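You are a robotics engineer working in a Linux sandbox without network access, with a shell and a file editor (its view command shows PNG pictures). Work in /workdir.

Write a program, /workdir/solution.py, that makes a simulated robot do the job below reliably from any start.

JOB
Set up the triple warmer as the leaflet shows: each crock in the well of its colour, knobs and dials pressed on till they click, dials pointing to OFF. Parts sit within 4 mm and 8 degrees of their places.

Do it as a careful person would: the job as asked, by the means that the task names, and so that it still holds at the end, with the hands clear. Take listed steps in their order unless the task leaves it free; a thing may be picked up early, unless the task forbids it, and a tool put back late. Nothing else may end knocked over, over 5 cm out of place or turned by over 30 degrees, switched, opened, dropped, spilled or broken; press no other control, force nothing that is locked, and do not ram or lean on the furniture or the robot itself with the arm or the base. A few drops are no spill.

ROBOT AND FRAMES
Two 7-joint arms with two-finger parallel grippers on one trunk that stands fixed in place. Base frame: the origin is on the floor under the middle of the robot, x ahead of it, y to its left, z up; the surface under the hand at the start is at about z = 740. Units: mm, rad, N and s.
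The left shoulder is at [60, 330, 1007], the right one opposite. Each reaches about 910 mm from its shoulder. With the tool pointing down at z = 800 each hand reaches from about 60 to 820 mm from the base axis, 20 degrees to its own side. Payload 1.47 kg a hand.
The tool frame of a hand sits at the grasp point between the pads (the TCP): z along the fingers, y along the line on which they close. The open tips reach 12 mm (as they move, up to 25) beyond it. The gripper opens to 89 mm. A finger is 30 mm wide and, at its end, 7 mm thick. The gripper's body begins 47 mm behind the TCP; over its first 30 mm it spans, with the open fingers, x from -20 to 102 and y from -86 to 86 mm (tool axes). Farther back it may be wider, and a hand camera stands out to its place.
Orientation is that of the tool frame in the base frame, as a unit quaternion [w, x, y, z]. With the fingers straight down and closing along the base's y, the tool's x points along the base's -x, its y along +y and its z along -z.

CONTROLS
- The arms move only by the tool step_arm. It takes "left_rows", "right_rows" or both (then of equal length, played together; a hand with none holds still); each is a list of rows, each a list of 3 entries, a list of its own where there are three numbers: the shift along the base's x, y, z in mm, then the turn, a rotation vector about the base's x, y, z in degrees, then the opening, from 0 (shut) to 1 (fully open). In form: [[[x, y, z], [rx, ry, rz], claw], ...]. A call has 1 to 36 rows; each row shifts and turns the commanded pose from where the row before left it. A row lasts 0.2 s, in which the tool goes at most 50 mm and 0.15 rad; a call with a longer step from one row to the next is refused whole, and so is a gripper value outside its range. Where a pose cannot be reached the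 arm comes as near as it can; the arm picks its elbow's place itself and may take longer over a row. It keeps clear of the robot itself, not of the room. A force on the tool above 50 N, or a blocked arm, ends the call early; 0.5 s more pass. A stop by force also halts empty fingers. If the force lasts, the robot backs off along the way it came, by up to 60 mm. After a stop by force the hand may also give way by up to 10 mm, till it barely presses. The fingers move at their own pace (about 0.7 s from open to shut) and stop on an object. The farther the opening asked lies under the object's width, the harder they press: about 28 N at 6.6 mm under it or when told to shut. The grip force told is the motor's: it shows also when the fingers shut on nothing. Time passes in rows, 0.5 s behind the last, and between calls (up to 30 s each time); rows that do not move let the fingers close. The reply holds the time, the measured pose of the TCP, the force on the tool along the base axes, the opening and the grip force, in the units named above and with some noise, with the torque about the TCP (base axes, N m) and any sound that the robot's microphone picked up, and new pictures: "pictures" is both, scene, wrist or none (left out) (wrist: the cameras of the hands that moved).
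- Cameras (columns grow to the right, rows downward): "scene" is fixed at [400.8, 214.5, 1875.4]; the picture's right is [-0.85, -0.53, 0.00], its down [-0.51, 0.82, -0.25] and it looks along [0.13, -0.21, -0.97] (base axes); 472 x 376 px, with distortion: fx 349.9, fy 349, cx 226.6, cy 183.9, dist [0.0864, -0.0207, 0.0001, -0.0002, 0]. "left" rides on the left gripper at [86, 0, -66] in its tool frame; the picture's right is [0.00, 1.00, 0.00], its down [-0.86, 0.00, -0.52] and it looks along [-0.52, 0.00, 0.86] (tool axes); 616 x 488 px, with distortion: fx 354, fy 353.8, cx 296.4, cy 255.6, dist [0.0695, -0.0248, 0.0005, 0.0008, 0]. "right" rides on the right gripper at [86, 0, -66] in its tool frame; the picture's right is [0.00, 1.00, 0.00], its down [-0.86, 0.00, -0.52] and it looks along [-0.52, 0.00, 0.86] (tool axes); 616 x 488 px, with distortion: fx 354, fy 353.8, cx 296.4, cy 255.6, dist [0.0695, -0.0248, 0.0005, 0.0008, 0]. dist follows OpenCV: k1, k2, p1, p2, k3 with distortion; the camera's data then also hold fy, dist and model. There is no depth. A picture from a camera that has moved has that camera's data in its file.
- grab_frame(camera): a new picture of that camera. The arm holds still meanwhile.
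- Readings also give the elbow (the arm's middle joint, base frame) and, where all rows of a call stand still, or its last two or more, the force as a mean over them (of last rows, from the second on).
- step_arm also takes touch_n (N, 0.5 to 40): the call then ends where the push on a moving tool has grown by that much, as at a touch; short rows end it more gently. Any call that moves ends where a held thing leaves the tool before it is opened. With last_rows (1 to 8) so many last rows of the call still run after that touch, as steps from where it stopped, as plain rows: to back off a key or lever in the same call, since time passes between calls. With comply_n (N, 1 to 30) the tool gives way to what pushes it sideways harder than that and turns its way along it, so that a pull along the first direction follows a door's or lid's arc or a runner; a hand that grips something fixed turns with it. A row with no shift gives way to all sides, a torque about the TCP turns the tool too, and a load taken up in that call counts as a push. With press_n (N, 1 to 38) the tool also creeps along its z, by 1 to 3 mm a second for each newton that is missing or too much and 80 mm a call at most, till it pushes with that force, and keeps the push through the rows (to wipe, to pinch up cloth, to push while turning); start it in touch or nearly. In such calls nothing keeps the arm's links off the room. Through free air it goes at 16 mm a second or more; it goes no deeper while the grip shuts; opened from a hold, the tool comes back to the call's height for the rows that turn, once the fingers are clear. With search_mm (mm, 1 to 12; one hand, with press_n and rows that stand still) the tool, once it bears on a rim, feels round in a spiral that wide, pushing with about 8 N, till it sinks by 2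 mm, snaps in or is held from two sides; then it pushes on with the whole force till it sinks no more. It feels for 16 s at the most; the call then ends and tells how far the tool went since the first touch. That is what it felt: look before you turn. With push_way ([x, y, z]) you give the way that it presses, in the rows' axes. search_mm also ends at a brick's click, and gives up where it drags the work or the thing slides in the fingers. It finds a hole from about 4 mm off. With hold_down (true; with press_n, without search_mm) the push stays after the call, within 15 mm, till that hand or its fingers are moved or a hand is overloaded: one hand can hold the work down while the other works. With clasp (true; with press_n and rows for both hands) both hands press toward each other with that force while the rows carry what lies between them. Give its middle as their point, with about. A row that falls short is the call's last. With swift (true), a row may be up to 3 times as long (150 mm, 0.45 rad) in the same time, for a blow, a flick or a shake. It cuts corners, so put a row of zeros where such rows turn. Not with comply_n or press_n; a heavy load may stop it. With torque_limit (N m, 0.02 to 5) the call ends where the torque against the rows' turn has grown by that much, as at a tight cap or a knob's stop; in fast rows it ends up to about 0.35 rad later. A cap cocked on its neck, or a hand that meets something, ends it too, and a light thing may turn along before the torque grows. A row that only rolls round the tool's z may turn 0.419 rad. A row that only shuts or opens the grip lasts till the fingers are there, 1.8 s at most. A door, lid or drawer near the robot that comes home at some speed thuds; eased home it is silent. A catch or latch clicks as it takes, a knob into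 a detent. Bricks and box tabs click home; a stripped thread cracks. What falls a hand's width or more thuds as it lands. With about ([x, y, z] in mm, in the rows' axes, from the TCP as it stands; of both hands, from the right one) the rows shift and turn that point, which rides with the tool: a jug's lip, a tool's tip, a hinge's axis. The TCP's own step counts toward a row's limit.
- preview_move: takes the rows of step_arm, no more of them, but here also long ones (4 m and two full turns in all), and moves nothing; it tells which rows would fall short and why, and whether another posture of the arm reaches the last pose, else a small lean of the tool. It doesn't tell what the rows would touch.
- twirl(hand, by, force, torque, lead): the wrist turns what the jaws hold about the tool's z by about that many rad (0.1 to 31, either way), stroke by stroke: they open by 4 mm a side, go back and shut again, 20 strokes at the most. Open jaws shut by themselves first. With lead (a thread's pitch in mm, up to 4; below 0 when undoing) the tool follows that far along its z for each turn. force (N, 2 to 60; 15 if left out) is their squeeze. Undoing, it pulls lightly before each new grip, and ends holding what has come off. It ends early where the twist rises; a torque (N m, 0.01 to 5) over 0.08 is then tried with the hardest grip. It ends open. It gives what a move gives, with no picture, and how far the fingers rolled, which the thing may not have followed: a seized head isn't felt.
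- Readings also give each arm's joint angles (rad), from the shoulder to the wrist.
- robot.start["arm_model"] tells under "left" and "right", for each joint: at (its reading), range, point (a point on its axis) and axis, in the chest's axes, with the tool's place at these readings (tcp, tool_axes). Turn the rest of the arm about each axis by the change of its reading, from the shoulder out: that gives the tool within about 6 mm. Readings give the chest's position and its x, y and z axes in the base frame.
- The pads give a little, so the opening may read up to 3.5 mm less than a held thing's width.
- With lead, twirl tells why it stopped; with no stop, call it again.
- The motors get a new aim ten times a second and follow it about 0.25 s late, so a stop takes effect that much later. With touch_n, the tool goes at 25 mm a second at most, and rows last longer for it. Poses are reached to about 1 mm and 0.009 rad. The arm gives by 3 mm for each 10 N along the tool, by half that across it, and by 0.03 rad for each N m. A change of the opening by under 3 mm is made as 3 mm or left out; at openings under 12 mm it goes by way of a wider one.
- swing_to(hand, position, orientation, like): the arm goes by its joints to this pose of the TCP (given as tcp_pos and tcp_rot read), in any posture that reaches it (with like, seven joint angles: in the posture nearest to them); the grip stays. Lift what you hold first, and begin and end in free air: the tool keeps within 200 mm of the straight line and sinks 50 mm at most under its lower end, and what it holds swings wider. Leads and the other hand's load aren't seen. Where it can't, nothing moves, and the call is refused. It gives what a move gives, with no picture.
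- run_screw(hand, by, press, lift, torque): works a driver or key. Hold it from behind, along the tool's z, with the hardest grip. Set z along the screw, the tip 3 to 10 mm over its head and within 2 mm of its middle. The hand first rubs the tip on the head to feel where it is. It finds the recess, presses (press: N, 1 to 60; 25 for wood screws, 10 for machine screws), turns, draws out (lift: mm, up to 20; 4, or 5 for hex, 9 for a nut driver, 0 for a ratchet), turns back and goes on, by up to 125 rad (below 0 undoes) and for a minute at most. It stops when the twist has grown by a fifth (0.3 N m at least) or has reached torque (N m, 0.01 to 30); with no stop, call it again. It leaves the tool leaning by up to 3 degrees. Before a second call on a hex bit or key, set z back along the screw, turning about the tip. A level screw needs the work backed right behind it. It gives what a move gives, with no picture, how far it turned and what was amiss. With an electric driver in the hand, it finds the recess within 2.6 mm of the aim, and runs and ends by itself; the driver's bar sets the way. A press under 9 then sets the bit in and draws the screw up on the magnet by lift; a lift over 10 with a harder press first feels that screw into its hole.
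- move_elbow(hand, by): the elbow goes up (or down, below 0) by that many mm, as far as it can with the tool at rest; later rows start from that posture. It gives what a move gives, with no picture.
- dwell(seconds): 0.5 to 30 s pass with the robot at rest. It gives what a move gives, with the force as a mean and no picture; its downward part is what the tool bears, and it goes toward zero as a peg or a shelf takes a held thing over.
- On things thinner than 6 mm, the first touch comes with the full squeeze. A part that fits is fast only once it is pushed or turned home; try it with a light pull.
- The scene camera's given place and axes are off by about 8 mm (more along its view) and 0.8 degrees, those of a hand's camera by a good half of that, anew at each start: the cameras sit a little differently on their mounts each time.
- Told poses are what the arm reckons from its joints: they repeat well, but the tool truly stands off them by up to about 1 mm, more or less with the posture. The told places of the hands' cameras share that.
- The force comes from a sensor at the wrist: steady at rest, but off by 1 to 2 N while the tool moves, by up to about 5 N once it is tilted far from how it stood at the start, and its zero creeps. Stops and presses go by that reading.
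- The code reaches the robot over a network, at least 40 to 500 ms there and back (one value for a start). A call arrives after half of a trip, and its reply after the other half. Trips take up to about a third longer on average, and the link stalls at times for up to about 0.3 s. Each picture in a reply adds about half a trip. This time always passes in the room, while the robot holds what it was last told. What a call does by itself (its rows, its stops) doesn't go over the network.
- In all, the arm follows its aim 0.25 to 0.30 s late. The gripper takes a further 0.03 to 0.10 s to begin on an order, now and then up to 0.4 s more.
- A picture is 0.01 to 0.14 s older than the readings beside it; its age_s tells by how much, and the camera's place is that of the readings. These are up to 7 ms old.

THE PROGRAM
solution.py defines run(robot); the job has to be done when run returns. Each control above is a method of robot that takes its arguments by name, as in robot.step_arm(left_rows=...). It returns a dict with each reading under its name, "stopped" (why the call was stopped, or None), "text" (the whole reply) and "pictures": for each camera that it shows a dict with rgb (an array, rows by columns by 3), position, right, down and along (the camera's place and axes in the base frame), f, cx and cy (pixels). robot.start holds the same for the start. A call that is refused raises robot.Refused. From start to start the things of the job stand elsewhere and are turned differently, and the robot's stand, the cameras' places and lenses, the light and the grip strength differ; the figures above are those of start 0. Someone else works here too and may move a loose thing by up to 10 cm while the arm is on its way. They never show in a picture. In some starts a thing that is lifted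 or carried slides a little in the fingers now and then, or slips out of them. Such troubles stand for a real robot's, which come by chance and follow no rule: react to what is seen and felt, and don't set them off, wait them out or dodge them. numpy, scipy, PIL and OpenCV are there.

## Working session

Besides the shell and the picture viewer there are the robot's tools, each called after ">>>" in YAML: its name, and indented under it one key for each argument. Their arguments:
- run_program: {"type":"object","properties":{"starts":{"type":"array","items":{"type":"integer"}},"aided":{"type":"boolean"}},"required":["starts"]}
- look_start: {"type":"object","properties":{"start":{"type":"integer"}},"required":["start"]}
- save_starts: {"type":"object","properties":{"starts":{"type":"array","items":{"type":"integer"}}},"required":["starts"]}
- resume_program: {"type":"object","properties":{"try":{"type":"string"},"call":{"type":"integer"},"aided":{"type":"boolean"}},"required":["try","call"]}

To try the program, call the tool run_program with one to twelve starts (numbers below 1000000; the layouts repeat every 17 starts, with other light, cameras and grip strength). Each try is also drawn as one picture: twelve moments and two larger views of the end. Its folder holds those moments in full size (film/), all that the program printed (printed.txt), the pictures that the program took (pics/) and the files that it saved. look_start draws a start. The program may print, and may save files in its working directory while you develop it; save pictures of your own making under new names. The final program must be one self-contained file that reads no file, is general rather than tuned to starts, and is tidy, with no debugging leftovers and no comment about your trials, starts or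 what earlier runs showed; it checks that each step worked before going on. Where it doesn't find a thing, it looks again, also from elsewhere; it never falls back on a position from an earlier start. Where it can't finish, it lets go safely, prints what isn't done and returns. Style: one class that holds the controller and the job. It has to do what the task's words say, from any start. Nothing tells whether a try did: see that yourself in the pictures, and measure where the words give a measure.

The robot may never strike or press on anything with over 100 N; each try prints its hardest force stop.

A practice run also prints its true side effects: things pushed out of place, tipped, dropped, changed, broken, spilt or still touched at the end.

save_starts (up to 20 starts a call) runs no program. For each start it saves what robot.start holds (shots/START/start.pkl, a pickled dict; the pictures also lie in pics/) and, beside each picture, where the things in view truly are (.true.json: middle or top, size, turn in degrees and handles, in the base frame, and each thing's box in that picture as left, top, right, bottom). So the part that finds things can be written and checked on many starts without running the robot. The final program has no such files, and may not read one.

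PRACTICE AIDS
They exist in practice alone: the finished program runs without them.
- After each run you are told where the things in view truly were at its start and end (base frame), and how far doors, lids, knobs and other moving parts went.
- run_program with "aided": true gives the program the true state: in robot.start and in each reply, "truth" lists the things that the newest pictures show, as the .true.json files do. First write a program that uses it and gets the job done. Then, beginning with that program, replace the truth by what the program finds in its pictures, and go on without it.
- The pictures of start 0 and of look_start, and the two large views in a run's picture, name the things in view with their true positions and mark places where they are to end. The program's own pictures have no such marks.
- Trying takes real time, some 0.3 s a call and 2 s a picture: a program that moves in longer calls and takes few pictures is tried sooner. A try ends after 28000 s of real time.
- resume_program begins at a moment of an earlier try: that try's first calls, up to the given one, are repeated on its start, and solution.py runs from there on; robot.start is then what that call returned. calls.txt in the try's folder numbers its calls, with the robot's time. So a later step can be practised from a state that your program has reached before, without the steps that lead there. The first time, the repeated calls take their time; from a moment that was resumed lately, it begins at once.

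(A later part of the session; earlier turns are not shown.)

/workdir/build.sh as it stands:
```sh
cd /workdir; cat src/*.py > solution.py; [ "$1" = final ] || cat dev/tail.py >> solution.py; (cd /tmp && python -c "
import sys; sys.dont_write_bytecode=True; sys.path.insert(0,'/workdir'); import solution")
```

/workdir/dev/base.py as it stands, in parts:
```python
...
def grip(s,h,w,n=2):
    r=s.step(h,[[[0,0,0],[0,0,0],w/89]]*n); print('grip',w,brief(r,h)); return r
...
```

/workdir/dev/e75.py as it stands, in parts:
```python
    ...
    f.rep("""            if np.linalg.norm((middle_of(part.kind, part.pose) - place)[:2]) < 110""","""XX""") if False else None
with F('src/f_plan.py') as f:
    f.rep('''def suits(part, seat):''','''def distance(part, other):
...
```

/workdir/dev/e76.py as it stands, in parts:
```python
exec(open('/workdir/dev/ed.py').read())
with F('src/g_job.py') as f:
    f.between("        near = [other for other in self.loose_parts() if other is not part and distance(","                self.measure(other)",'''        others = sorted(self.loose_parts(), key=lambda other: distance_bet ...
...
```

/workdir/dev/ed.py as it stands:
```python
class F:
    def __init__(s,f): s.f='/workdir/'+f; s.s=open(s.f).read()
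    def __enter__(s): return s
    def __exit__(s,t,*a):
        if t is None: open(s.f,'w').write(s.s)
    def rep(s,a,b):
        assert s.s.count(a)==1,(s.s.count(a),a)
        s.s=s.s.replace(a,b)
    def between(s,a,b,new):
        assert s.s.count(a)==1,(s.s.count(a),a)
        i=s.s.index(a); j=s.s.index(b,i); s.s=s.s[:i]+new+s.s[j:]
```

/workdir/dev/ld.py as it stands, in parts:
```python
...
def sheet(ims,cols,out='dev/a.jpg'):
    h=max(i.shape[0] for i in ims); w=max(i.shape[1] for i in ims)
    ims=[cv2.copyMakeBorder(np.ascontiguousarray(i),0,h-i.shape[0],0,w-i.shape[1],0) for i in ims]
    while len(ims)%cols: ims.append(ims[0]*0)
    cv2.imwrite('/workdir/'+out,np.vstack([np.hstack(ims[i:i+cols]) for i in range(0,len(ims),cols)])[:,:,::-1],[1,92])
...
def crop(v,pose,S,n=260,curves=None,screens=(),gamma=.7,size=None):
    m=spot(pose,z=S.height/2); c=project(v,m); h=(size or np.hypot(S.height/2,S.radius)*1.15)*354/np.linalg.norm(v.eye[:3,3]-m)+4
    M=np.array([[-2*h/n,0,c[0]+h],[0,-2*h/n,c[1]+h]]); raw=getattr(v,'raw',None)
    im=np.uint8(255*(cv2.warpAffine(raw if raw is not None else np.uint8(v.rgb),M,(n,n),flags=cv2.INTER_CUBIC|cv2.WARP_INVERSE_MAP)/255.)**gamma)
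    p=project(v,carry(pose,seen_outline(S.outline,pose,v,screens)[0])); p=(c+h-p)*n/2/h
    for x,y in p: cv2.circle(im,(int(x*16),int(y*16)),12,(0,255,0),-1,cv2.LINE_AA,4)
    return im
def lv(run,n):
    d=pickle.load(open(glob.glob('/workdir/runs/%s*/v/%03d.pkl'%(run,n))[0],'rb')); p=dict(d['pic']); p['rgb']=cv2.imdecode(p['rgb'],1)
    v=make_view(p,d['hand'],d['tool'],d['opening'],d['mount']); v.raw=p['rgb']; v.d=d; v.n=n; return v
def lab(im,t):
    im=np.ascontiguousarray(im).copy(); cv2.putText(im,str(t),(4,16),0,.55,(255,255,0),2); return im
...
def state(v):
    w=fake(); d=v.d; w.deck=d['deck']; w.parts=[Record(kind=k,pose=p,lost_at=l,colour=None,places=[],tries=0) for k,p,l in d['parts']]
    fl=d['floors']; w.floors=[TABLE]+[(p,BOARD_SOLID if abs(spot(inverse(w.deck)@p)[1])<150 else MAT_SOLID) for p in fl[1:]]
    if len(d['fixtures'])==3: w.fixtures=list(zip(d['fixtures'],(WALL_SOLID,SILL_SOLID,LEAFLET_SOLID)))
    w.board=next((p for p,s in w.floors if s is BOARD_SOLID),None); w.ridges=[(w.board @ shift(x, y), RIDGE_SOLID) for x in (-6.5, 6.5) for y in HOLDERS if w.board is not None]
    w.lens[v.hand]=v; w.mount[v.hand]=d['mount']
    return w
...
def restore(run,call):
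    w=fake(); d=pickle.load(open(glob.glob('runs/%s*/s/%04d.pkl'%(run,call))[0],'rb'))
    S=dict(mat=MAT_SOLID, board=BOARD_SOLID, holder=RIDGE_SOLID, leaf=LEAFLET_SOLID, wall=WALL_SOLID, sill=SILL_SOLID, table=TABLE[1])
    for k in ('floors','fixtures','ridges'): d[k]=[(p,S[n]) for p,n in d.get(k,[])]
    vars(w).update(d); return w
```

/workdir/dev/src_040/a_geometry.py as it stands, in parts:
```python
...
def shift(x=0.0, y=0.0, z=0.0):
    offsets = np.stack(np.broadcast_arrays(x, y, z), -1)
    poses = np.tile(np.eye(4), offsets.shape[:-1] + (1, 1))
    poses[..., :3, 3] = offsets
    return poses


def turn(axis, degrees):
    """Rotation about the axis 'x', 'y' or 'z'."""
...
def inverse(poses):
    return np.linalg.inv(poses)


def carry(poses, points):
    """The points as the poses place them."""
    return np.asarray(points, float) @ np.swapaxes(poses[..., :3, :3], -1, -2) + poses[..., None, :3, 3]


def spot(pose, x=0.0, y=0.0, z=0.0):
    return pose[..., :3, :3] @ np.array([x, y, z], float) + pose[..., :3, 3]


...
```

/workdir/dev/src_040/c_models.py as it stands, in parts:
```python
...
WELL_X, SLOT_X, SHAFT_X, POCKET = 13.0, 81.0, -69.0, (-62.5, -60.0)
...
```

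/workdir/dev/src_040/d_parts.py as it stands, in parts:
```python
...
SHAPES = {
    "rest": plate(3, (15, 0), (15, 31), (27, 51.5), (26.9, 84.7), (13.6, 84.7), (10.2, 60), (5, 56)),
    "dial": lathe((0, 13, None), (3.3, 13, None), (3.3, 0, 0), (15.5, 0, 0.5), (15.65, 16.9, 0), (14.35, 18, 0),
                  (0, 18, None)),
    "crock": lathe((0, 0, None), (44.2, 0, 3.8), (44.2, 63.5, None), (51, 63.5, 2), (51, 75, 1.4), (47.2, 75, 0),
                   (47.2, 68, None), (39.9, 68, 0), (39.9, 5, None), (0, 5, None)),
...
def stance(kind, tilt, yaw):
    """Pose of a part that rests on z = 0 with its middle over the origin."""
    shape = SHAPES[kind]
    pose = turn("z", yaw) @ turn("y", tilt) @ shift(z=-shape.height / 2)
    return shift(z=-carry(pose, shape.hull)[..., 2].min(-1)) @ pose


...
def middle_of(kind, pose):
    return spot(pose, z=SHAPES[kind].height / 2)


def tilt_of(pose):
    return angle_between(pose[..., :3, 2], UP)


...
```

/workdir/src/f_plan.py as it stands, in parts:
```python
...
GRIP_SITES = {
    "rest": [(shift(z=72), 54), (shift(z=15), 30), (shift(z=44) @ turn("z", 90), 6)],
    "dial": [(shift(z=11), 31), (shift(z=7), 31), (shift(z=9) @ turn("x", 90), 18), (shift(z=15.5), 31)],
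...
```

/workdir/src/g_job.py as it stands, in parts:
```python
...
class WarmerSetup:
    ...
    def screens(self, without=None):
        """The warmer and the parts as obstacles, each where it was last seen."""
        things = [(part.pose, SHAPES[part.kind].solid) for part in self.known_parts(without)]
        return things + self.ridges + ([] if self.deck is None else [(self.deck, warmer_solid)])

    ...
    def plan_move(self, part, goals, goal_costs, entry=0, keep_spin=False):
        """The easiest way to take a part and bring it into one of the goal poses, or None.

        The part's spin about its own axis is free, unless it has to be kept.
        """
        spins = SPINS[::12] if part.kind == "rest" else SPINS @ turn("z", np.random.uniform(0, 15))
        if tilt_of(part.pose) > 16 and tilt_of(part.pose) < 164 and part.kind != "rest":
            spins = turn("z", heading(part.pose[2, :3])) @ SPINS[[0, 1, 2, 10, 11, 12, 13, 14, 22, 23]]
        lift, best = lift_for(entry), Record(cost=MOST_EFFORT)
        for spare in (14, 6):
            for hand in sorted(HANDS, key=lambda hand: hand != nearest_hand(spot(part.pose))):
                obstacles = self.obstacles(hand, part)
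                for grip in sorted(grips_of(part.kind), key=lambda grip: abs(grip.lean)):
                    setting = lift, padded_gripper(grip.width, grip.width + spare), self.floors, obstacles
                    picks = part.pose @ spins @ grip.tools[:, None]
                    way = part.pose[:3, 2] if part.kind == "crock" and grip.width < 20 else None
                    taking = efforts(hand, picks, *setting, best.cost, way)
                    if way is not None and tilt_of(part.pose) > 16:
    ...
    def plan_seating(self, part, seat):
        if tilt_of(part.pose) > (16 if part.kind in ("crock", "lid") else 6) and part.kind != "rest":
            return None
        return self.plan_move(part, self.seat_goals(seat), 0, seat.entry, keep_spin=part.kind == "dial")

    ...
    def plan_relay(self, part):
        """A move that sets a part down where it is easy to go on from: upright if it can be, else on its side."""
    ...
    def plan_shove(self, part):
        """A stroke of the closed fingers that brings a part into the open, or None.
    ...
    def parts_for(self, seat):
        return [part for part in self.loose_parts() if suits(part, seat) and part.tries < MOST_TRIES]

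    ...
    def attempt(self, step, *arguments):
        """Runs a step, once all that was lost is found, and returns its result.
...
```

```bash
cd /workdir && cat > dev/q67.py <<'EOF'
exec(open('/workdir/dev/ld.py').read())
run='047_start169'
pose=shift(563.4,41,764.4)@turn('z',-2)@turn('y',68)
ims=[]
for n in (43,44,45,46,47,48):
    v=lv(run,n); w=state(v); part=min([q for q in w.parts if q.kind=='rest'],key=lambda q:np.linalg.norm(spot(q.pose)-spot(pose)))
    ims.append(lab(crop(v,part.pose,SHAPES['rest'],size=75,n=330,screens=w.screens(part)),n))
print(part.pose, inverse(w.deck)@part.pose)
print(carry(inverse(w.deck)@part.pose,SHAPES['rest'].hull))
sheet(ims,3)
EOF
python dev/q67.py
```

```text
[[  0.38   0.05   0.92 563.32]
 [ -0.     1.    -0.06  40.68]
 [ -0.92   0.02   0.38 764.3 ]
 [  0.     0.     0.     1.  ]] [[  0.38   0.04   0.92 -31.59]
 [  0.     1.    -0.04   1.59]
 [ -0.92   0.02   0.38 -43.09]
 [  0.     0.     0.     1.  ]]
[[-30.74  16.51 -39.46]
 [-19.29  15.99 -34.72]
 [ -7.84  15.47 -29.98]
 [  3.37  19.25 -25.33]
 [ 14.44  25.62 -20.73]
 [ 25.57  25.94 -16.11]
 [ 36.72  25.4  -11.5 ]
 [ 46.4   23.27  -7.49]
 [ 44.53  11.49  -8.29]
 [ 33.07  10.31 -13.04]
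 [ 22.06   8.01 -17.6 ]
 [ 18.83  -4.08 -18.97]
 [ 26.51 -11.94 -15.8 ]
 [ 37.85 -14.15 -11.11]
 [ 44.75 -20.52  -8.26]
 [ 40.25 -28.65 -10.14]
 [ 29.11 -28.18 -14.76]
 [ 17.96 -27.72 -19.38]
 [  7.19 -22.95 -23.83]
 [ -3.37 -15.61 -28.19]
 [-14.7  -14.24 -32.88]
 [-26.15 -13.73 -37.62]
 [-33.13  -8.91 -40.51]
 [-32.68   3.08 -40.29]
 [-32.22  15.07 -40.08]
 [-19.86  16.13 -41.45]
 [ -8.41  15.61 -36.71]
 [  2.9   17.68 -32.02]
 [ 13.97  24.04 -27.42]
 [ 25.09  26.09 -22.81]
 [ 36.23  25.55 -18.19]
 [ 47.37  25.01 -13.58]
 [ 48.32  13.31 -13.21]
 [ 38.23  10.61 -17.4 ]
 [ 26.76   9.43 -22.15]
 [ 21.25  -0.74 -24.45]
 [ 25.98 -11.38 -22.52]
 [ 37.31 -13.59 -17.82]
 [ 47.17 -17.19 -13.75]
 [ 45.33 -28.76 -14.53]
 [ 34.19 -28.29 -19.15]
 [ 23.04 -27.82 -23.76]
 [ 12.12 -24.78 -28.28]
 [  1.57 -17.44 -32.64]
 [ -9.54 -14.36 -37.24]
 [-20.99 -13.84 -41.98]
 [-30.95 -11.89 -46.1 ]
 [-30.5    0.1  -45.89]
 [-30.04  12.09 -45.68]]
```

View /workdir/dev/a.jpg

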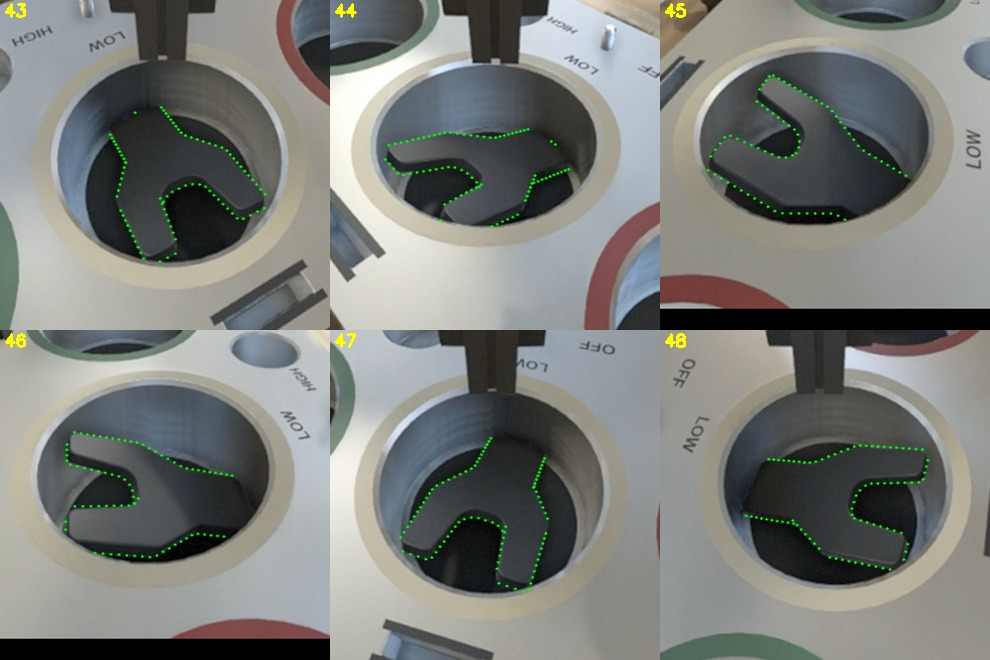

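```bash
cd /workdir && grep -n "def finger_balls" -B22 -A32 src/a_geometry.py; cat dev/ps.py
```

```text
206-                      (np.abs(q7) - 1.6) / 1.2, (np.abs(q5) - 0.9) / 0.8, (q4 - 2.5) / 0.4, (230 - out) / 110,
207-                      (np.abs(q1) - 1.0) / 0.5])
208-    reached = (loads.max(0) < 1) & (np.abs(q7 - last) < 0.01)
209-    strain = np.where(reached, (np.maximum(loads, 0) ** 2).sum(0), np.inf)
210-    return np.stack([q1, q2, 0 * q1, q4, q5, q6, q7], -1) * joint_signs(hand), strain
211-
212-
213-def arm_balls(hand, joints):
214-    """Centres and radii of balls that cover the arm; its housings bulge to the outer side."""
215-    elbow, wrist, tool = arm_frames(hand, joints)
216-    fore = [spot(elbow) + part * (spot(wrist) - spot(elbow)) for part in (0.25, 0.5, 0.75)]
217-    bulge = spot(wrist, y=58 * SIDE[hand])
218-    centres = [spot(elbow, x=-UPPER_ARM[0]), spot(elbow), *fore, spot(wrist), spot(tool, z=-WRIST_TO_TCP),
219-               spot(elbow, y=72 * SIDE[hand]), bulge, bulge - 70 * unit(spot(wrist) - spot(elbow))]
220-    return np.stack(centres, -2), np.array([62.0, 66, 66, 60, 55, 62, 46, 56, 45, 42])
221-
222-
223-def tip_reach(opening):
224-    """How far the fingertips stand beyond the TCP; they move on an arc."""
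225-    return np.sqrt(55.0 ** 2 - (opening / 2 - 9) ** 2) - 30.2
226-
227-
228:def finger_balls(opening):
229-    """Rows of centre and radius, in the tool frame."""
230-    half, tip = opening / 2, tip_reach(opening)
231-    balls = [(x, half + y, tip, 0) for x in (-15, 0, 15) for y in (0, 7)]
232-    balls += [(x, half + 3.5, tip - z, 3.5) for x in (-11.5, 0, 11.5) for z in (3.5, 12, 22, 32)]
233-    balls += [(x, half + 7, tip - z, 6.5) for x in (-4, 4) for z in (16, 26, 36)]
234-    balls += [(0, half + y, tip - z, 10) for y, z in ((11, 47), (22, 55), (34, 62), (45, 69))]
235-    return np.array([(x, side * y, z, r) for x, y, z, r in balls for side in (1, -1)])
236-
237-
238-GRIPPER_BODY = np.array(
239-    [(x, y, -58, 13) for x in (-11, 11) for y in (-40, -20, 0, 20, 40)]
240-    + [(0, y, -92, 31) for y in (-24, 0, 24)] + [(0, y, -130, 39) for y in (-12, 12)]
241-    + [(0, 0, -170, 52), (0, 0, -205, 44), (-44, 0, -93, 25), (-44, 0, -108, 22),
242-       (93, 0, -80, 21), (70, 0, -98, 10), (50, 0, -112, 10)], float)
243-
244-
245-def gripper_balls(opening):
246-    return np.vstack([finger_balls(opening), GRIPPER_BODY])
247-
248-
# planning simulator: python dev/ps.py kind tilt n where(table|deck) [seed]
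exec(open('dev/ld.py').read())
import os
kind,tilt,n,where=sys.argv[1],float(sys.argv[2]),int(sys.argv[3]),sys.argv[4]
rng=np.random.default_rng(int(sys.argv[5]) if len(sys.argv)>5 else 0)
def states(kind):
    out=[]
    for f in sorted(glob.glob('runs/019*/s/0*.pkl')+glob.glob('runs/02[1-9]*/s/0*.pkl')):
        d=pickle.load(open(f,'rb')); s=next((s for s in d['seats'] if not s.done),None)
        if s and s.kind==kind and s.part is None and all(p.lost_at is None for p in d['parts']) and len(d['parts'])==16: out.append((f.split('/')[1],int(f[-8:-4])))
    return out
S=states(kind); res=[]
def fd(p): return '(%d %d %d t%d)'%(*spot(p),tilt_of(p))
while len(res)<n:
    run,call=S[rng.integers(len(S))]; w=restore(run,call)
    if w.board is not None: w.ridges=[(w.board @ shift(x, y), RIDGE_SOLID) for x in (-6.5, 6.5) for y in HOLDERS]
    for p in w.parts: p.tries=0; p.places=[]
    seat=next(s for s in w.seats if not s.done); part=w.parts_for(seat)[0]
    for _ in range(2000):
        f=rng.random(); c=(1-f)*spot(part.pose)+f*spot(w.seat_pose(seat))+rng.normal(0,60,3)
        if os.environ.get('BEHIND'): c=spot(w.deck,rng.uniform(105,170),rng.uniform(-190,190))
        if os.environ.get('NEAR') and not 0<WARMER_BLOCK(spot(inverse(w.deck),*c)*[1,1,0]-[0,0,30])<SHAPES[kind].radius+20: continue
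        lv_=w.floor_levels(c,SHAPES[kind].radius*.5); z=lv_.max()
        if (z>800)!=(where=='deck') or len(lv_)>1: continue
        pose=shift(c[0],c[1],z)@turn('z',rng.random()*360)@stance(kind,tilt,0); h=carry(pose,SHAPES[kind].hull)
        if clearance(h,np.zeros(len(h)),w.screens(part)+w.floors+w.fixtures)>-.6: break
    else: continue
    part.pose=pose; loc=spot(inverse(w.deck),*middle_of(kind,pose)); txt='%s deck(%d %d) ax%d '%(run[4:],loc[0],loc[1],heading(pose[:3,2])); ok=0; t=time.time()
    for k in range(1,7):
        m=w.plan_seating(part,seat)
        if m: txt+='SEAT %s c%.1f w%d tl%d>%d'%(m.hand[0],m.cost,m.grip.width,180-tilt_of(m.pick),180-tilt_of(m.put)); ok=k; break
        m=w.plan_relay(part)
        if not m:
            s=w.plan_shove(part)
            if not s: txt+='STUCK'; break
            o=s.offset; part.pose=shift(*o)@part.pose; txt+="{%s %d %d}"%("drag" if s.drag else "shove",*o[:2]); continue
        part.pose=m.put@inverse(m.pick)@part.pose; part.places.append(spot(part.pose))
        txt+='[%s c%.1f w%d tl%d>%d]%s '%(m.hand[0],m.cost,m.grip.width,180-tilt_of(m.pick),180-tilt_of(m.put),fd(part.pose))
        t0=tilt_of(part.pose)
        if kind!='rest':
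            t1=0 if t0<30 else RESTING_TILTS[kind][-2] if kind in('knob','cup','dial') else t0
            part.pose=shift(*middle_of(kind,part.pose)[:2],w.floor_levels(spot(part.pose),1).max())@stance(kind,t1,heading(part.pose[:3,2]) if t1 else 0)
    res.append(ok)
    if not ok or ok>2+(tilt>150) or os.environ.get('V'): print(txt,'%.0fs'%(time.time()-t))
print(kind,tilt,where,'moves',np.bincount(res))
```

```bash
cd /workdir && cat > dev/pwell.py <<'EOF'
# parts in wells: python dev/pwell.py kind tilt n
exec(open('dev/ld.py').read())
import os
kind,tilt,n=sys.argv[1],float(sys.argv[2]),int(sys.argv[3])
exec(os.environ.get('X',''))
rng=np.random.default_rng(0)
runs=[r.split('/')[1] for r in sorted(glob.glob('runs/04[67]_start*'))][-17:]
def first_state(run):
    return restore(run, sorted(int(f[-8:-4]) for f in glob.glob('runs/%s/s/0*.pkl'%run))[1])
def fd(p): return '(%d %d %d t%d)'%(*spot(p),tilt_of(p))
res=[]
for k in range(n):
    run=runs[rng.integers(len(runs))]; w=first_state(run)
    seat=next(s for s in w.seats if s.kind==kind); part=w.parts_for(seat)[0]
    y=rng.choice([-120,0,120]); yaw=rng.uniform(0,360) if rng.random()<.5 or kind!='rest' else rng.choice([0,180])+rng.normal(0,15)
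    best=None
    if kind=='rest':
        c=[]
        for dx in np.arange(-10,10,.5):
            pose=w.deck@shift(WELL_X,y,-46)@turn('z',yaw)@shift(dx)@stance(kind,tilt,0); h=carry(pose,SHAPES[kind].hull)
            q=carry(inverse(w.deck),h); c.append((np.hypot(q[:,0]-WELL_X,q[:,1]-y).max(),dx,pose))
        pose=min(c,key=lambda c:c[0])[2]
    else:
        while 1:
            d=rng.uniform(-30,30,2); pose=w.deck@shift(WELL_X+d[0],y+d[1],-46)@stance(kind,tilt,yaw); q=carry(inverse(w.deck)@pose,SHAPES[kind].hull)
            if np.hypot(q[:,0]-WELL_X,q[:,1]-y).max()<45.5: break
    part.pose=pose; txt='%s y%d yaw%d r%d '%(run[4:],y,yaw,np.hypot(*(spot(inverse(w.deck),*middle_of(kind,pose))[:2]-[WELL_X,y]))); t=time.time(); ok=0
    for k in range(1,5):
        m=w.plan_seating(part,seat)
        if m: txt+='SEAT c%.1f w%d z%d tl%d>%d'%(m.cost,m.grip.width,spot(inverse(part.pose)@m.pick)[2],180-tilt_of(m.pick),180-tilt_of(m.put)); ok=k; break
        m=w.plan_relay(part)
        if not m:
            s=w.plan_shove(part)
            if not s: txt+='STUCK'; break
            o=s.offset; part.pose=shift(*o)@part.pose; txt+="{%s %d %d}"%("drag" if s.drag else "shove",*o[:2]); continue
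        txt+='[c%.1f w%d z%d sp%d tl%d>%d] '%(m.cost,m.grip.width,spot(inverse(part.pose)@m.pick)[2],m.spare,180-tilt_of(m.pick),180-tilt_of(m.put)); ok=k; break
    res.append(ok); print(txt,'%.0fs'%(time.time()-t),flush=True)
print(kind,tilt,np.bincount(res))
EOF
export OMP_NUM_THREADS=1
(X='GRIP_SITES["rest"]+=[(shift(z=52),54)]' timeout 280 python dev/pwell.py rest 66 10 > /tmp/o1 2>&1;  timeout 250 python dev/pwell.py dial 0 8 >> /tmp/o1 2>&1) &
(X='GRIP_SITES["rest"]+=[(shift(z=52),54)]' timeout 280 python dev/pwell.py rest 114 10 > /tmp/o2 2>&1;  timeout 250 python dev/pwell.py dial 90 8 >> /tmp/o2 2>&1); wait; cat /tmp/o1 /tmp/o2
```

```text
start170 y0 yaw14 r2 STUCK 5s
start157 y-120 yaw199 r2 SEAT c9.5 w54 z54 tl15>49 1s
start171 y120 yaw161 r2 SEAT c10.5 w54 z54 tl16>50 2s
start160 y120 yaw308 r2 SEAT c11.1 w54 z54 tl15>50 2s
start165 y-120 yaw171 r2 STUCK 5s
start158 y-120 yaw152 r2 STUCK 6s
start165 y0 yaw241 r2 STUCK 5s
start156 y0 yaw181 r2 STUCK 6s
start163 y120 yaw3 r2 SEAT c9.0 w54 z54 tl15>50 1s
start167 y120 yaw48 r2 SEAT c9.0 w54 z54 tl15>50 1s
rest 66.0 [5 5]
start170 y0 yaw14 r25 SEAT c2.8 w31 z29 tl10>9 2s
start172 y120 yaw336 r23 SEAT c3.4 w31 z29 tl9>10 3s
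start157 y120 yaw107 r28 {drag 3 29}SEAT c2.0 w31 z29 tl0>0 19s
start156 y-120 yaw232 r9 SEAT c6.1 w31 z33 tl0>0 1s
start163 y120 yaw246 r14 SEAT c6.1 w31 z33 tl0>0 1s
start167 y0 yaw259 r11 SEAT c6.7 w31 z34 tl10>10 1s
start163 y0 yaw336 r9 SEAT c6.1 w31 z33 tl0>0 2s
start160 y-120 yaw121 r24 SEAT c2.6 w31 z29 tl9>9 3s
dial 0.0 [0 7 1]
start170 y0 yaw14 r3 [c3.4 w30 z20 sp14 tl3>19]  5s
start157 y-120 yaw199 r2 [c3.6 w30 z20 sp14 tl3>19]  5s
start171 y120 yaw161 r2 [c3.2 w30 z20 sp14 tl4>19]  5s
start160 y120 yaw308 r2 [c3.4 w30 z20 sp14 tl3>19]  6s
start165 y-120 yaw171 r3 [c4.5 w30 z20 sp14 tl4>19]  5s
start158 y-120 yaw152 r2 [c3.3 w30 z20 sp14 tl3>19]  6s
start165 y0 yaw241 r3 STUCK 5s
start156 y0 yaw181 r2 [c3.3 w30 z20 sp14 tl4>19]  6s
start163 y120 yaw3 r3 [c5.6 w30 z15 sp14 tl6>30]  5s
start167 y120 yaw48 r2 [c4.9 w30 z20 sp14 tl3>19]  5s
rest 114.0 [1 9]
start170 y0 yaw14 r25 [c2.3 w31 z0 sp14 tl0>0]  16s
start172 y120 yaw336 r23 {drag -12 15}[c1.8 w31 z14 sp14 tl9>9]  31s
start157 y120 yaw107 r28 {drag 3 29}[c7.6 w31 z21 sp14 tl10>68]  22s
start156 y-120 yaw232 r9 [c3.0 w18 z9 sp14 tl5>19]  16s
start163 y120 yaw246 r14 [c10.6 w31 z22 sp14 tl20>58]  4s
start167 y0 yaw259 r11 [c2.2 w31 z7 sp14 tl10>9]  16s
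start163 y0 yaw336 r9 [c1.8 w31 z14 sp14 tl10>9]  13s
start160 y-120 yaw121 r24 [c2.8 w31 z0 sp6 tl0>0]  15s
dial 90.0 [0 6 2]
```

```bash
cd /workdir && export OMP_NUM_THREADS=1
(X='GRIP_SITES["rest"]+=[(shift(z=52),54)];MOST_EFFORT=30' timeout 280 python dev/pwell.py rest 66 14 > /tmp/o1 2>&1) &
(X='GRIP_SITES["rest"]=[(shift(z=72),54),(shift(z=15),30),(shift(z=53),54),(shift(z=44) @ turn("z", 90), 6)]' timeout 280 python dev/pwell.py rest 66 14 > /tmp/o2 2>&1); wait; cat /tmp/o1 /tmp/o2
```

```text
start170 y0 yaw14 r2 STUCK 5s
start157 y-120 yaw199 r2 SEAT c9.5 w54 z54 tl15>49 1s
start171 y120 yaw161 r2 SEAT c10.5 w54 z54 tl16>50 2s
start160 y120 yaw308 r2 SEAT c11.1 w54 z54 tl15>50 2s
start165 y-120 yaw171 r2 STUCK 5s
start158 y-120 yaw152 r2 STUCK 6s
start165 y0 yaw241 r2 STUCK 5s
start156 y0 yaw181 r2 STUCK 6s
start163 y120 yaw3 r2 SEAT c9.0 w54 z54 tl15>50 1s
start167 y120 yaw48 r2 SEAT c9.0 w54 z54 tl15>50 2s
start167 y0 yaw185 r2 SEAT c9.3 w54 z54 tl16>50 1s
start163 y0 yaw22 r2 SEAT c9.3 w54 z54 tl15>50 1s
start171 y120 yaw213 r2 SEAT c8.8 w54 z54 tl16>50 2s
start165 y0 yaw320 r2 STUCK 5s
rest 66.0 [6 8]
start170 y0 yaw14 r2 STUCK 5s
start157 y-120 yaw199 r2 STUCK 5s
start171 y120 yaw161 r2 STUCK 5s
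start160 y120 yaw308 r2 STUCK 6s
start165 y-120 yaw171 r2 STUCK 5s
start158 y-120 yaw152 r2 STUCK 6s
start165 y0 yaw241 r2 STUCK 5s
start156 y0 yaw181 r2 STUCK 6s
start163 y120 yaw3 r2 STUCK 5s
start167 y120 yaw48 r2 STUCK 5s
start167 y0 yaw185 r2 STUCK 6s
start163 y0 yaw22 r2 STUCK 5s
start171 y120 yaw213 r2 STUCK 5s
start165 y0 yaw320 r2 STUCK 5s
rest 66.0 [14]
```

```bash
cd /workdir && export OMP_NUM_THREADS=1 && cat > /tmp/e.py <<'EOF'
exec(open('/workdir/dev/ed.py').read())
with F('src/g_job.py') as f:
    f.rep("for spare in (14, 6):","for spare in (14, 6, 3.5):")
EOF
python /tmp/e.py
(for z in 50 52; do X='GRIP_SITES["rest"]+=[(shift(z='$z'),54)]' timeout 280 python dev/pwell.py rest 66 14; done > /tmp/o1 2>&1) &
(for z in 54 57; do X='GRIP_SITES["rest"]+=[(shift(z='$z'),54)]' timeout 280 python dev/pwell.py rest 66 14; done > /tmp/o2 2>&1); wait; cat /tmp/o1 /tmp/o2
```

```text
start170 y0 yaw14 r2 SEAT c10.5 w54 z51 tl5>60 1s
start157 y-120 yaw199 r2 SEAT c8.3 w54 z53 tl15>49 2s
start171 y120 yaw161 r2 SEAT c10.0 w54 z51 tl6>60 1s
start160 y120 yaw308 r2 SEAT c10.3 w54 z51 tl5>60 2s
start165 y-120 yaw171 r2 SEAT c9.5 w54 z56 tl26>40 2s
start158 y-120 yaw152 r2 SEAT c10.5 w54 z51 tl5>60 1s
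start165 y0 yaw241 r2 [c9.4 w54 z52 sp3 tl15>40]  6s
start156 y0 yaw181 r2 SEAT c11.0 w54 z51 tl6>60 1s
start163 y120 yaw3 r2 SEAT c7.8 w54 z53 tl15>50 2s
start167 y120 yaw48 r2 SEAT c9.1 w54 z51 tl5>60 2s
start167 y0 yaw185 r2 SEAT c9.7 w54 z51 tl6>60 1s
start163 y0 yaw22 r2 SEAT c8.2 w54 z53 tl15>50 2s
start171 y120 yaw213 r2 SEAT c9.0 w54 z51 tl6>60 2s
start165 y0 yaw320 r2 [c10.7 w54 z53 sp3 tl14>9]  6s
rest 66.0 [ 0 14]
start170 y0 yaw14 r2 SEAT c9.9 w54 z52 tl5>60 2s
start157 y-120 yaw199 r2 SEAT c9.5 w54 z54 tl15>49 1s
start171 y120 yaw161 r2 SEAT c10.5 w54 z54 tl16>50 2s
start160 y120 yaw308 r2 SEAT c11.1 w54 z54 tl15>50 2s
start165 y-120 yaw171 r2 SEAT c9.6 w54 z58 tl26>40 2s
start158 y-120 yaw152 r2 SEAT c9.8 w54 z52 tl5>60 2s
start165 y0 yaw241 r2 [c9.3 w54 z54 sp3 tl15>40]  6s
start156 y0 yaw181 r2 SEAT c10.4 w54 z52 tl6>60 2s
start163 y120 yaw3 r2 SEAT c9.0 w54 z54 tl15>50 1s
start167 y120 yaw48 r2 SEAT c9.0 w54 z54 tl15>50 2s
start167 y0 yaw185 r2 SEAT c9.3 w54 z54 tl16>50 1s
start163 y0 yaw22 r2 SEAT c9.3 w54 z54 tl15>50 2s
start171 y120 yaw213 r2 SEAT c8.8 w54 z54 tl16>50 2s
start165 y0 yaw320 r2 [c10.7 w54 z55 sp3 tl14>9]  6s
rest 66.0 [ 0 14]
start170 y0 yaw14 r2 SEAT c9.9 w54 z54 tl5>60 2s
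start157 y-120 yaw199 r2 SEAT c8.7 w54 z58 tl15>49 2s
start171 y120 yaw161 r2 SEAT c9.4 w54 z54 tl6>60 2s
start160 y120 yaw308 r2 SEAT c9.7 w54 z54 tl5>60 2s
start165 y-120 yaw171 r2 SEAT c9.9 w54 z58 tl16>50 2s
start158 y-120 yaw152 r2 SEAT c9.9 w54 z54 tl5>60 2s
start165 y0 yaw241 r2 [c9.2 w54 z56 sp3 tl15>40]  6s
start156 y0 yaw181 r2 SEAT c10.4 w54 z54 tl6>60 3s
start163 y120 yaw3 r2 SEAT c8.3 w54 z58 tl15>50 2s
start167 y120 yaw48 r2 SEAT c8.3 w54 z58 tl15>50 2s
start167 y0 yaw185 r2 SEAT c8.6 w54 z58 tl16>50 2s
start163 y0 yaw22 r2 SEAT c8.6 w54 z58 tl15>50 2s
start171 y120 yaw213 r2 SEAT c8.1 w54 z58 tl16>50 3s
start165 y0 yaw320 r2 [c10.5 w54 z49 sp3 tl4>19]  7s
rest 66.0 [ 0 14]
start170 y0 yaw14 r2 SEAT c11.1 w54 z55 tl5>60 1s
start157 y-120 yaw199 r2 SEAT c9.4 w54 z59 tl15>49 2s
start171 y120 yaw161 r2 SEAT c10.7 w54 z55 tl6>60 2s
start160 y120 yaw308 r2 SEAT c10.9 w54 z55 tl5>60 2s
start165 y-120 yaw171 r2 SEAT c12.7 w54 z55 tl6>60 1s
start158 y-120 yaw152 r2 SEAT c11.1 w54 z55 tl5>60 1s
start165 y0 yaw241 r2 [c9.3 w54 z59 sp3 tl15>40]  6s
start156 y0 yaw181 r2 SEAT c11.7 w54 z55 tl6>60 2s
start163 y120 yaw3 r2 SEAT c8.6 w54 z57 tl5>60 2s
start167 y120 yaw48 r2 SEAT c9.8 w54 z55 tl5>60 1s
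start167 y0 yaw185 r2 SEAT c10.4 w54 z55 tl6>60 1s
start163 y0 yaw22 r2 SEAT c8.7 w54 z57 tl5>60 2s
start171 y120 yaw213 r2 SEAT c9.7 w54 z55 tl6>60 2s
start165 y0 yaw320 r2 [c10.0 w54 z48 sp3 tl14>9]  6s
rest 66.0 [ 0 14]
```

```bash
cd /workdir && export OMP_NUM_THREADS=1 && cat > /tmp/e.py <<'EOF'
exec(open('/workdir/dev/ed.py').read())
with F('src/f_plan.py') as f:
    f.rep('''(shift(z=44) @ turn("z", 90), 6)],''','''(shift(z=44) @ turn("z", 90), 6), (shift(z=54), 54)],''')
EOF
python /tmp/e.py; cat dev/res.sh; cat dev/tail.py; ls runs/047_start169/s | head -12; cat dev/x_k.py; grep -n "^13[0-9]\b" runs/047_start169/calls.txt | cut -c1-150
```

```text
# sh dev/res.sh 018_start6 CALL [extra.py] : build a solution that resumes from the state saved at that call
cd /workdir; sh build.sh; python - "$1" "$2" <<'P'
import sys,pickle,glob
f=glob.glob('/workdir/runs/%s*/s/%04d.pkl'%(sys.argv[1],int(sys.argv[2])))[0]
open('/workdir/solution.py','a').write('\n_STATE = %r\n'%pickle.dumps((int(sys.argv[2]),pickle.load(open(f,'rb'))),2))
P
[ -z "$3" ] || cat $3 >> solution.py


# ---- development logging
import pickle, time, os, traceback
np.set_printoptions(suppress=True, linewidth=200, precision=1)
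_L = open('log.txt', 'w'); _N = [0]
def _p(*a): print(*a, file=_L, flush=True)
def _f(x):
    if isinstance(x, np.ndarray) and x.shape == (4, 4): return '<%s t%.1f h%.0f>' % (' '.join('%.1f' % v for v in x[:3, 3]), min(tilt_of(x), 999), heading(x[:3, 0]))
    if isinstance(x, Record):
        if hasattr(x, 'drag'): return 'push(%s %s %s)' % (x.hand, _f(x.start), _f(x.end))
        if hasattr(x, 'entry'): return x.name
        if hasattr(x, 'pick'): return 'move(%s c%.1f lean%d w%.0f sp%d pick%s put%s)' % (x.hand, x.cost, x.grip.lean, x.grip.width, x.spare, _f(x.pick), _f(x.put))
        if hasattr(x, 'kind'): return x.kind + _f(x.pose) + (' s%.2f' % x.support if hasattr(x, 'support') else '')
        if hasattr(x, 'eye'): return 'view%d' % x.n
    if isinstance(x, (list, tuple)): return '[' + ' '.join(map(_f, x)) + ']'
    return str(x)[:80]
def _wrap(name, after=None):
    old = getattr(WarmerSetup, name)
    def new(self, *a, **k):
        t = time.process_time()
        try: r = old(self, *a, **k)
        except Setback as e: _p('!!', name, e); raise
        _p('%.0f #%d' % (self.readings['time_s'], _N[0]), name, ' '.join(map(_f, a)), '->', _f(r) if r is not None else '', after(self) if after else '', 'cpu%.1f' % (time.process_time() - t))
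        return r
    setattr(WarmerSetup, name, new)
for _n in 'locate plan_seating plan_relay pick_up confirm check_seated press_home find_warmer set_down find_deck_again put_back effort_to_take comb find_again plan_shove shove make_room'.split(): _wrap(_n)
_loc = WarmerSetup.locate
def _locate(self, part, views):
    r = _loc(self, part, views); m = middle_of(part.kind, part.pose)
    ts = [t for t in self.readings.get('truth') or [] if t['name'].split()[-1] == part.kind]
    t = min(ts, key=lambda t: np.linalg.norm(m - t['centre']), default=None)
    if r and t and 4 < max(np.linalg.norm(m - t['centre']), abs(tilt_of(part.pose) - t['tilt']) / 2) and (np.linalg.norm(m - t['centre']) < 25 or len(ts) > 2):
        _p('WRONG #%d' % _N[0], part.kind, m, 't%.0f' % tilt_of(part.pose), t['centre'], t['tilt'])
    return r
WarmerSetup.locate = _locate
_sits = WarmerSetup.sits_in
def _si(self, seat, views):
    r = _sits(self, seat, views); part = seat.part
    _p('   sits_in', _f(views), r, untwist(inverse(self.seat_pose(seat)) @ part.pose), '%.2f' % support(SHAPES[part.kind].outline, part.pose, views, self.screens(part)))
    return r
WarmerSetup.sits_in = _si
def _held(s):
    p = POINT_DOWN @ s.load.pose
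    return 'held %s lean %.1f roll %.1f spin %.1f' % (p[:3, 3].round(1), np.degrees(np.arctan2(p[0, 2], p[2, 2])), np.degrees(np.arcsin(p[1, 2])), heading(p[:3, 0]))
_wrap('see_load', _held)
_wrap('track_deck', lambda s: 'view%d ' % (_V[0] - 1) + _f(s.deck) + ' %.2f' % heading(s.deck[:3, 0]))
_wrap('calibrate_camera', lambda s: _f(s.deck) + str({h: untwist(m).round(1) for h, m in s.mount.items() if m is not None}))
_cmd = WarmerSetup.command
def _command(self, control, **k):
    try: r = _cmd(self, control, **k)
    except self.robot.Refused as e: _p('   REFUSED', control, str(e)[:200]); raise
    _N[0] += 1
    h = k.get('hand') or ('left' if 'left_rows' in k else 'right')
    heard = [l for l in r['text'].split('\n') if 'heard' in l or 'leant' in l]
    if control != 'grab_frame' and (r['stopped'] or heard or 'press_n' in k):
        _p('   #%d' % _N[0], control, {a: b for a, b in k.items() if a.endswith('_n') or a.endswith('_mm')}, _f(self.tool(h)), 'F', self.force(h), 'op', self.opening(h), (r['stopped'] or '')[:60], heard or '')
    return r
WarmerSetup.command = _command
_look = WarmerSetup.look; _V = [0]; os.makedirs('v', exist_ok=True)
def _lk(self, hand):
    v = _look(self, hand); v.n = _V[0]; _V[0] += 1; p = dict(self.readings['pictures'][hand])
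    p['rgb'] = cv2.imencode('.jpg', p['rgb'], [1, 97, cv2.IMWRITE_JPEG_SAMPLING_FACTOR, cv2.IMWRITE_JPEG_SAMPLING_FACTOR_444])[1]
    pickle.dump(dict(pic=p, hand=hand, tool=v.tool, opening=v.opening, mount=self.mount[hand], deck=self.deck, call=_N[0], truth=self.readings.get('truth'),
                     parts=[(q.kind, q.pose, q.lost_at) for q in self.parts], floors=[f[0] for f in self.floors], fixtures=[f[0] for f in self.fixtures],
                     load=self.load and (self.load.part.kind, self.load.pose, self.load.site)), open('v/%03d.pkl' % v.n, 'wb'))
    return v
WarmerSetup.look = _lk
_SOL = dict(mat=MAT_SOLID, board=BOARD_SOLID, holder=RIDGE_SOLID, leaf=LEAFLET_SOLID, wall=WALL_SOLID, sill=SILL_SOLID, table=TABLE[1])
_att = WarmerSetup.attempt; os.makedirs('s', exist_ok=True)
def _attempt(self, step, *a):
    d = {k: v for k, v in vars(self).items() if k not in ('robot', 'readings', 'lens', 'seats_run') and not callable(v)}
    for k in ('floors', 'fixtures', 'ridges'): d[k] = [(p, n) for p, f in d[k] for n in _SOL if _SOL[n] is f]
    pickle.dump(d, open('s/%04d.pkl' % _N[0], 'wb'))
    return _att(self, step, *a)
WarmerSetup.attempt = _attempt
def _restore(self, d):
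    for k in ('floors', 'fixtures', 'ridges'): d[k] = [(p, _SOL[n]) for p, n in d[k]]
    vars(self).update(d)
_STATE = None
def _resumed(robot):
    w = WarmerSetup(robot); call, d = pickle.loads(_STATE); _restore(w, d); _N[0] = call
    for h in HANDS: w.look(h)
    w.survey = lambda: True; w.seats_all = w.seats
    if any(s.part for s in w.seats): w.fetch_out = lambda part: True
    return w
def _hook(w): w.run()
def run(robot):
    try: _hook(_resumed(robot) if _STATE else WarmerSetup(robot))
    except Exception: traceback.print_exc(file=_L); _L.flush(); raise
    finally: _p('cpu', time.process_time())
0000.pkl
0061.pkl
0081.pkl
0103.pkl
0104.pkl
0118.pkl
0140.pkl
0146.pkl
0170.pkl
0171.pkl
0178.pkl
0184.pkl

def _hook(w):
    part=min([q for q in w.parts if q.kind=='knob'],key=lambda q:np.linalg.norm(spot(q.pose)-[716,14,752]))
    def go():
        w.measure(part)
        if w.plan_relay(part): return True
        w.shove(part)
    any(w.attempt(go) for _ in range(4))
130:130 267.2 s grab_frame
131:131 269.6 s swing_to
132:132 269.8 s grab_frame
133:133 271.9 s swing_to
134:134 272.1 s grab_frame
135:135 274.5 s swing_to
136:136 274.7 s grab_frame
137:137 276.6 s swing_to
138:138 276.8 s grab_frame
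139:139 279.7 s swing_to
```

```bash
cd /workdir && cat > dev/x_r.py <<'EOF'

def _hook(w):
    part=min([q for q in w.parts if q.kind=='rest'],key=lambda q:np.linalg.norm(spot(q.pose)-[563,40,764]))
    seat=next(s for s in w.seats if not s.done)
    any(w.attempt(w.advance,seat) for _ in range(5))
EOF
sh dev/res.sh 047_start169 140 dev/x_r.py
```

```text
(no output)
```

>>> resume_program:
  try: "047_start169"
  call: 140

```text
start 169: the program ran to its end; ended at 325 s after 30 calls; force stops 0; side effects: none; picture: runs/048_start169/film.png
truly, at the start (base frame, mm): triple warmer middle [595.0, 38.0, 780.0], turned -91.0 degrees; small red crock middle [581.0, 315.0, 787.0], turned -88.0 degrees; small lid middle [426.0, -374.0, 764.0], turned -155.0 degrees; lid rest middle [435.0, 167.0, 792.0], turned -90.0 degrees; small cream crock middle [721.0, 407.0, 787.0], turned 149.0 degrees; small lid middle [580.0, -243.0, 764.0], turned -90.0 degrees; lid rest middle [435.0, 82.0, 792.0], turned -90.0 degrees; small green crock middle [455.0, 457.0, 787.0], turned -115.0 degrees; small lid middle [726.0, -414.0, 762.0], turned -161.0 degrees; lid rest middle [435.0, -3.0, 792.0], turned -90.0 degrees; spoon cup middle [372.0, 48.0, 771.0], turned -98.0 degrees; lid knob middle [737.0, -211.0, 763.0], turned -140.0 degrees; grey dial middle [594.0, 526.0, 749.0], turned 174.0 degrees; lid knob middle [622.0, -422.0, 753.0], turned 44.0 degrees; grey dial middle [438.0, 319.0, 759.0], turned -115.0 degrees; lid knob middle [743.0, -119.0, 753.0], turned -35.0 degrees
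truly, at the end (base frame, mm): triple warmer middle [595.0, 38.0, 780.0], turned -91.0 degrees; small red crock middle [581.0, 315.0, 787.0], turned -88.0 degrees; small lid middle [426.0, -374.0, 764.0], turned -155.0 degrees; small cream crock middle [721.0, 407.0, 787.0], turned 149.0 degrees; small lid middle [580.0, -243.0, 764.0], turned -90.0 degrees; lid rest middle [676.0, 37.0, 831.0], turned -91.0 degrees; small lid middle [726.0, -414.0, 762.0], turned -161.0 degrees; lid rest middle [675.0, -82.0, 830.0], turned -91.0 degrees; spoon cup middle [372.0, 48.0, 771.0], turned -98.0 degrees; lid knob middle [737.0, -211.0, 763.0], turned -140.0 degrees; grey dial middle [594.0, 526.0, 749.0], turned 174.0 degrees; lid knob middle [622.0, -422.0, 753.0], turned 44.0 degrees; lid knob middle [743.0, -119.0, 753.0], turned -35.0 degrees; grey dial middle [461.0, -222.0, 759.0], turned 165.0 degrees; triple warmer leaflet middle [906.0, 69.0, 873.0], turned -94.0 degrees; slotted board middle [435.0, 42.0, 751.0], turned -90.0 degrees
```

```bash
cd /workdir && python dev/an.py 047 150 | grep -v start169 | cut -c1-170 | head -70; cat dev/drop.sh dev/drop.py; ls runs | cut -d_ -f1 | uniq -c | tr '\n' ' '
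```

```text
047_start161 #290 comb(crock); #429 cream-knob:4taps; cpu61
047_start162 #65 green-rest:2taps; #95 cream-rest:3taps; #191 relay(dial t19 c0.8); cpu60
047_start163 !pick_up the rest slipped out of the fingers; #169 relay(dial t32 c1.3); !pick_up the lid slipped out of the fingers; #528 green-knob:2taps; #570 rela
047_start164 #66 relay(dial t0 c0.9); THUD#228; #238 comb(dial); #429 relay(knob t76 c2.7); #449 red-knob:2taps; #522 green-knob:2taps; cpu79
047_start165 REFUSED; #87 cream-rest:2taps; #278 cream-crock:cost4.7; cpu53
047_start166 #71 relay(dial t0 c2.8); #90 green-rest:2taps; #143 red-rest:3taps; !pick_up the fingers didn't close on the lid as they should; #416 comb(lid); cpu75
047_start167 #68 relay(dial t0 c2.8); #119 cream-rest:2taps; #423 red-knob:2taps; #468 relay(knob t79 c2.4); #525 relay(knob t76 c9.8); !set_down the knob slipped 
047_start168 #217 red-dial:cost11.0; REFUSED; REFUSED; REFUSED; #424 cream-knob:3taps; #500 relay(cup t77 c3.8); cpu73
047_start170 #71 comb(rest); #276 green-crock:cost5.2; #303 cream-crock:cost4.6; cpu110
047_start171 #117 red-rest:2taps; cpu53
047_start172 #135 relay(dial t34 c1.7); #221 relay(dial t31 c3.7); #447 cream-knob:3taps; #490 green-knob:2taps; #533 relay(cup t90 c2.6); REFUSED; cpu73
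# sh dev/drop.sh "rest dial ..." prob truth(0/1)
cd /workdir; sh build.sh; sed "s/KINDS_/'$1'.split()/; s/PROB_/$2/; s/TRUTH_/$3/" dev/drop.py >> solution.py

# ---- development: let parts fall
_KINDS = KINDS_; _PROB = PROB_; _TRUTH = TRUTH_
_rng = np.random.default_rng()
_route = WarmerSetup.route
def _drop_route(self, hand, goal):
    load = self.load
    if not load or getattr(load.part, 'dropped', 0) or load.part.kind not in _KINDS or _rng.random() > _PROB:
        if load: load.part.dropped = 1
        return _route(self, hand, goal)
    way = self.best_way(hand, goal, [[], [posture(hand, parked(hand))[0]]])
    if not way: return _route(self, hand, goal)
    load.part.dropped = 1
    legs = list(zip([self.joints(hand)] + way, way))
    path = np.vstack([np.linspace(a, b, 40) for a, b in legs]); pts = spot(arm_frames(hand, path)[2])
    s = np.r_[0, np.cumsum(np.linalg.norm(np.diff(pts, axis=0), axis=1))]
    u = _rng.random(); f = 0 if u < 0.12 else 1 if u > 0.8 else _rng.random()
    i = int(np.searchsorted(s, f * s[-1] - 30 * (0 < f < 1)).clip(0, len(s) - 1)); j = int(np.searchsorted(s, s[i] + 80).clip(0, len(s) - 1))
    if f > 0:
        for stop in way[:i // 40] + [path[i]]:
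            for q in swing_stops(hand, self.joints(hand), stop): self.swing(hand, arm_frames(hand, q)[2], q)
    d = ((pts[j] - pts[i]) / 2 * (0 < f < 1)).tolist(); op = min(1, (load.width + 12) / 89); at = spot(self.tool(hand))
    self.command('step_arm', **{hand + '_rows': [[d, [0, 0, 0], 0], [d, [0, 0, 0], op], [[0, 0, 0], [0, 0, 0], op], [[0, 0, 0], [0, 0, 0], op]]})
    self.claw[hand] = op; self.load = None; load.part.lost_at = spot(self.tool(hand)); self.set_opening(hand, 0)
    _p('DROP #%d' % _N[0], load.part.kind, 'f %.2f' % f, 'from', spot(load.origin), 'at', at, 'end', load.part.lost_at)
    raise Setback('dropped ' + load.part.kind)
WarmerSetup.route = _drop_route
_search = WarmerSetup.search
def _truth_search(self, part):
    seen = {}
    _lk2 = self.look
    def look(hand):
        v = _lk2(hand)
        for t in self.readings.get('truth') or []:
            c = np.array(t['centre'])
            if t['name'].split()[-1] == part.kind:
                seen[tuple(c.round(-1))] = (min([np.linalg.norm(middle_of(q.kind, q.pose) - c) for q in self.parts if q.kind == part.kind and q.lost_at is None] + [999]), t)
        return v
    self.look = look
    views = self.views_around(part.lost_at); del self.look
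    far, t = max(seen.values(), key=lambda s: s[0], default=(0, None))
    if far < 8:
        _p('FELL', part.kind, 'unseen', [v.n for v in views])
    else:
        c = np.array(t['centre']); loc = spot(inverse(self.deck), *c)
        _p('FELL', part.kind, 'c', c, 'tilt', t['tilt'], 'yaw', t['yaw'], 'ftz', t['foot_top_z'], 'deck', loc.round(), 'dist %.0f' % np.linalg.norm((c - part.lost_at)[:2]), [v.n for v in views])
        pickle.dump(dict(kind=part.kind, truth=t, views=[v.n for v in views], lost=part.lost_at, shade=part.shade), open('s/fell%04d.pkl' % _N[0], 'wb'))
        if _TRUTH:
            yield from self.comb(part.kind, views, c, (25, 25))
            return
    if not _TRUTH:
        va = self.views_around; first = [views]
        self.views_around = lambda place: first.pop() if first else va(place)
        try: yield from _search(self, part)
        finally: del self.views_around
WarmerSetup.search = _truth_search
      1 002       1 003       1 004       1 005       1 006       1 007       1 008       4 009       8 021      10 022      12 023       1 024       1 025      12 026       1 027       1 028      12 029      12 030      12 031       1 032       1 033       1 034       1 035      12 036       1 037       1 038       1 039      12 040       1 041       1 042       1 043       1 044       1 045      12 046      12 047       1 048 
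```

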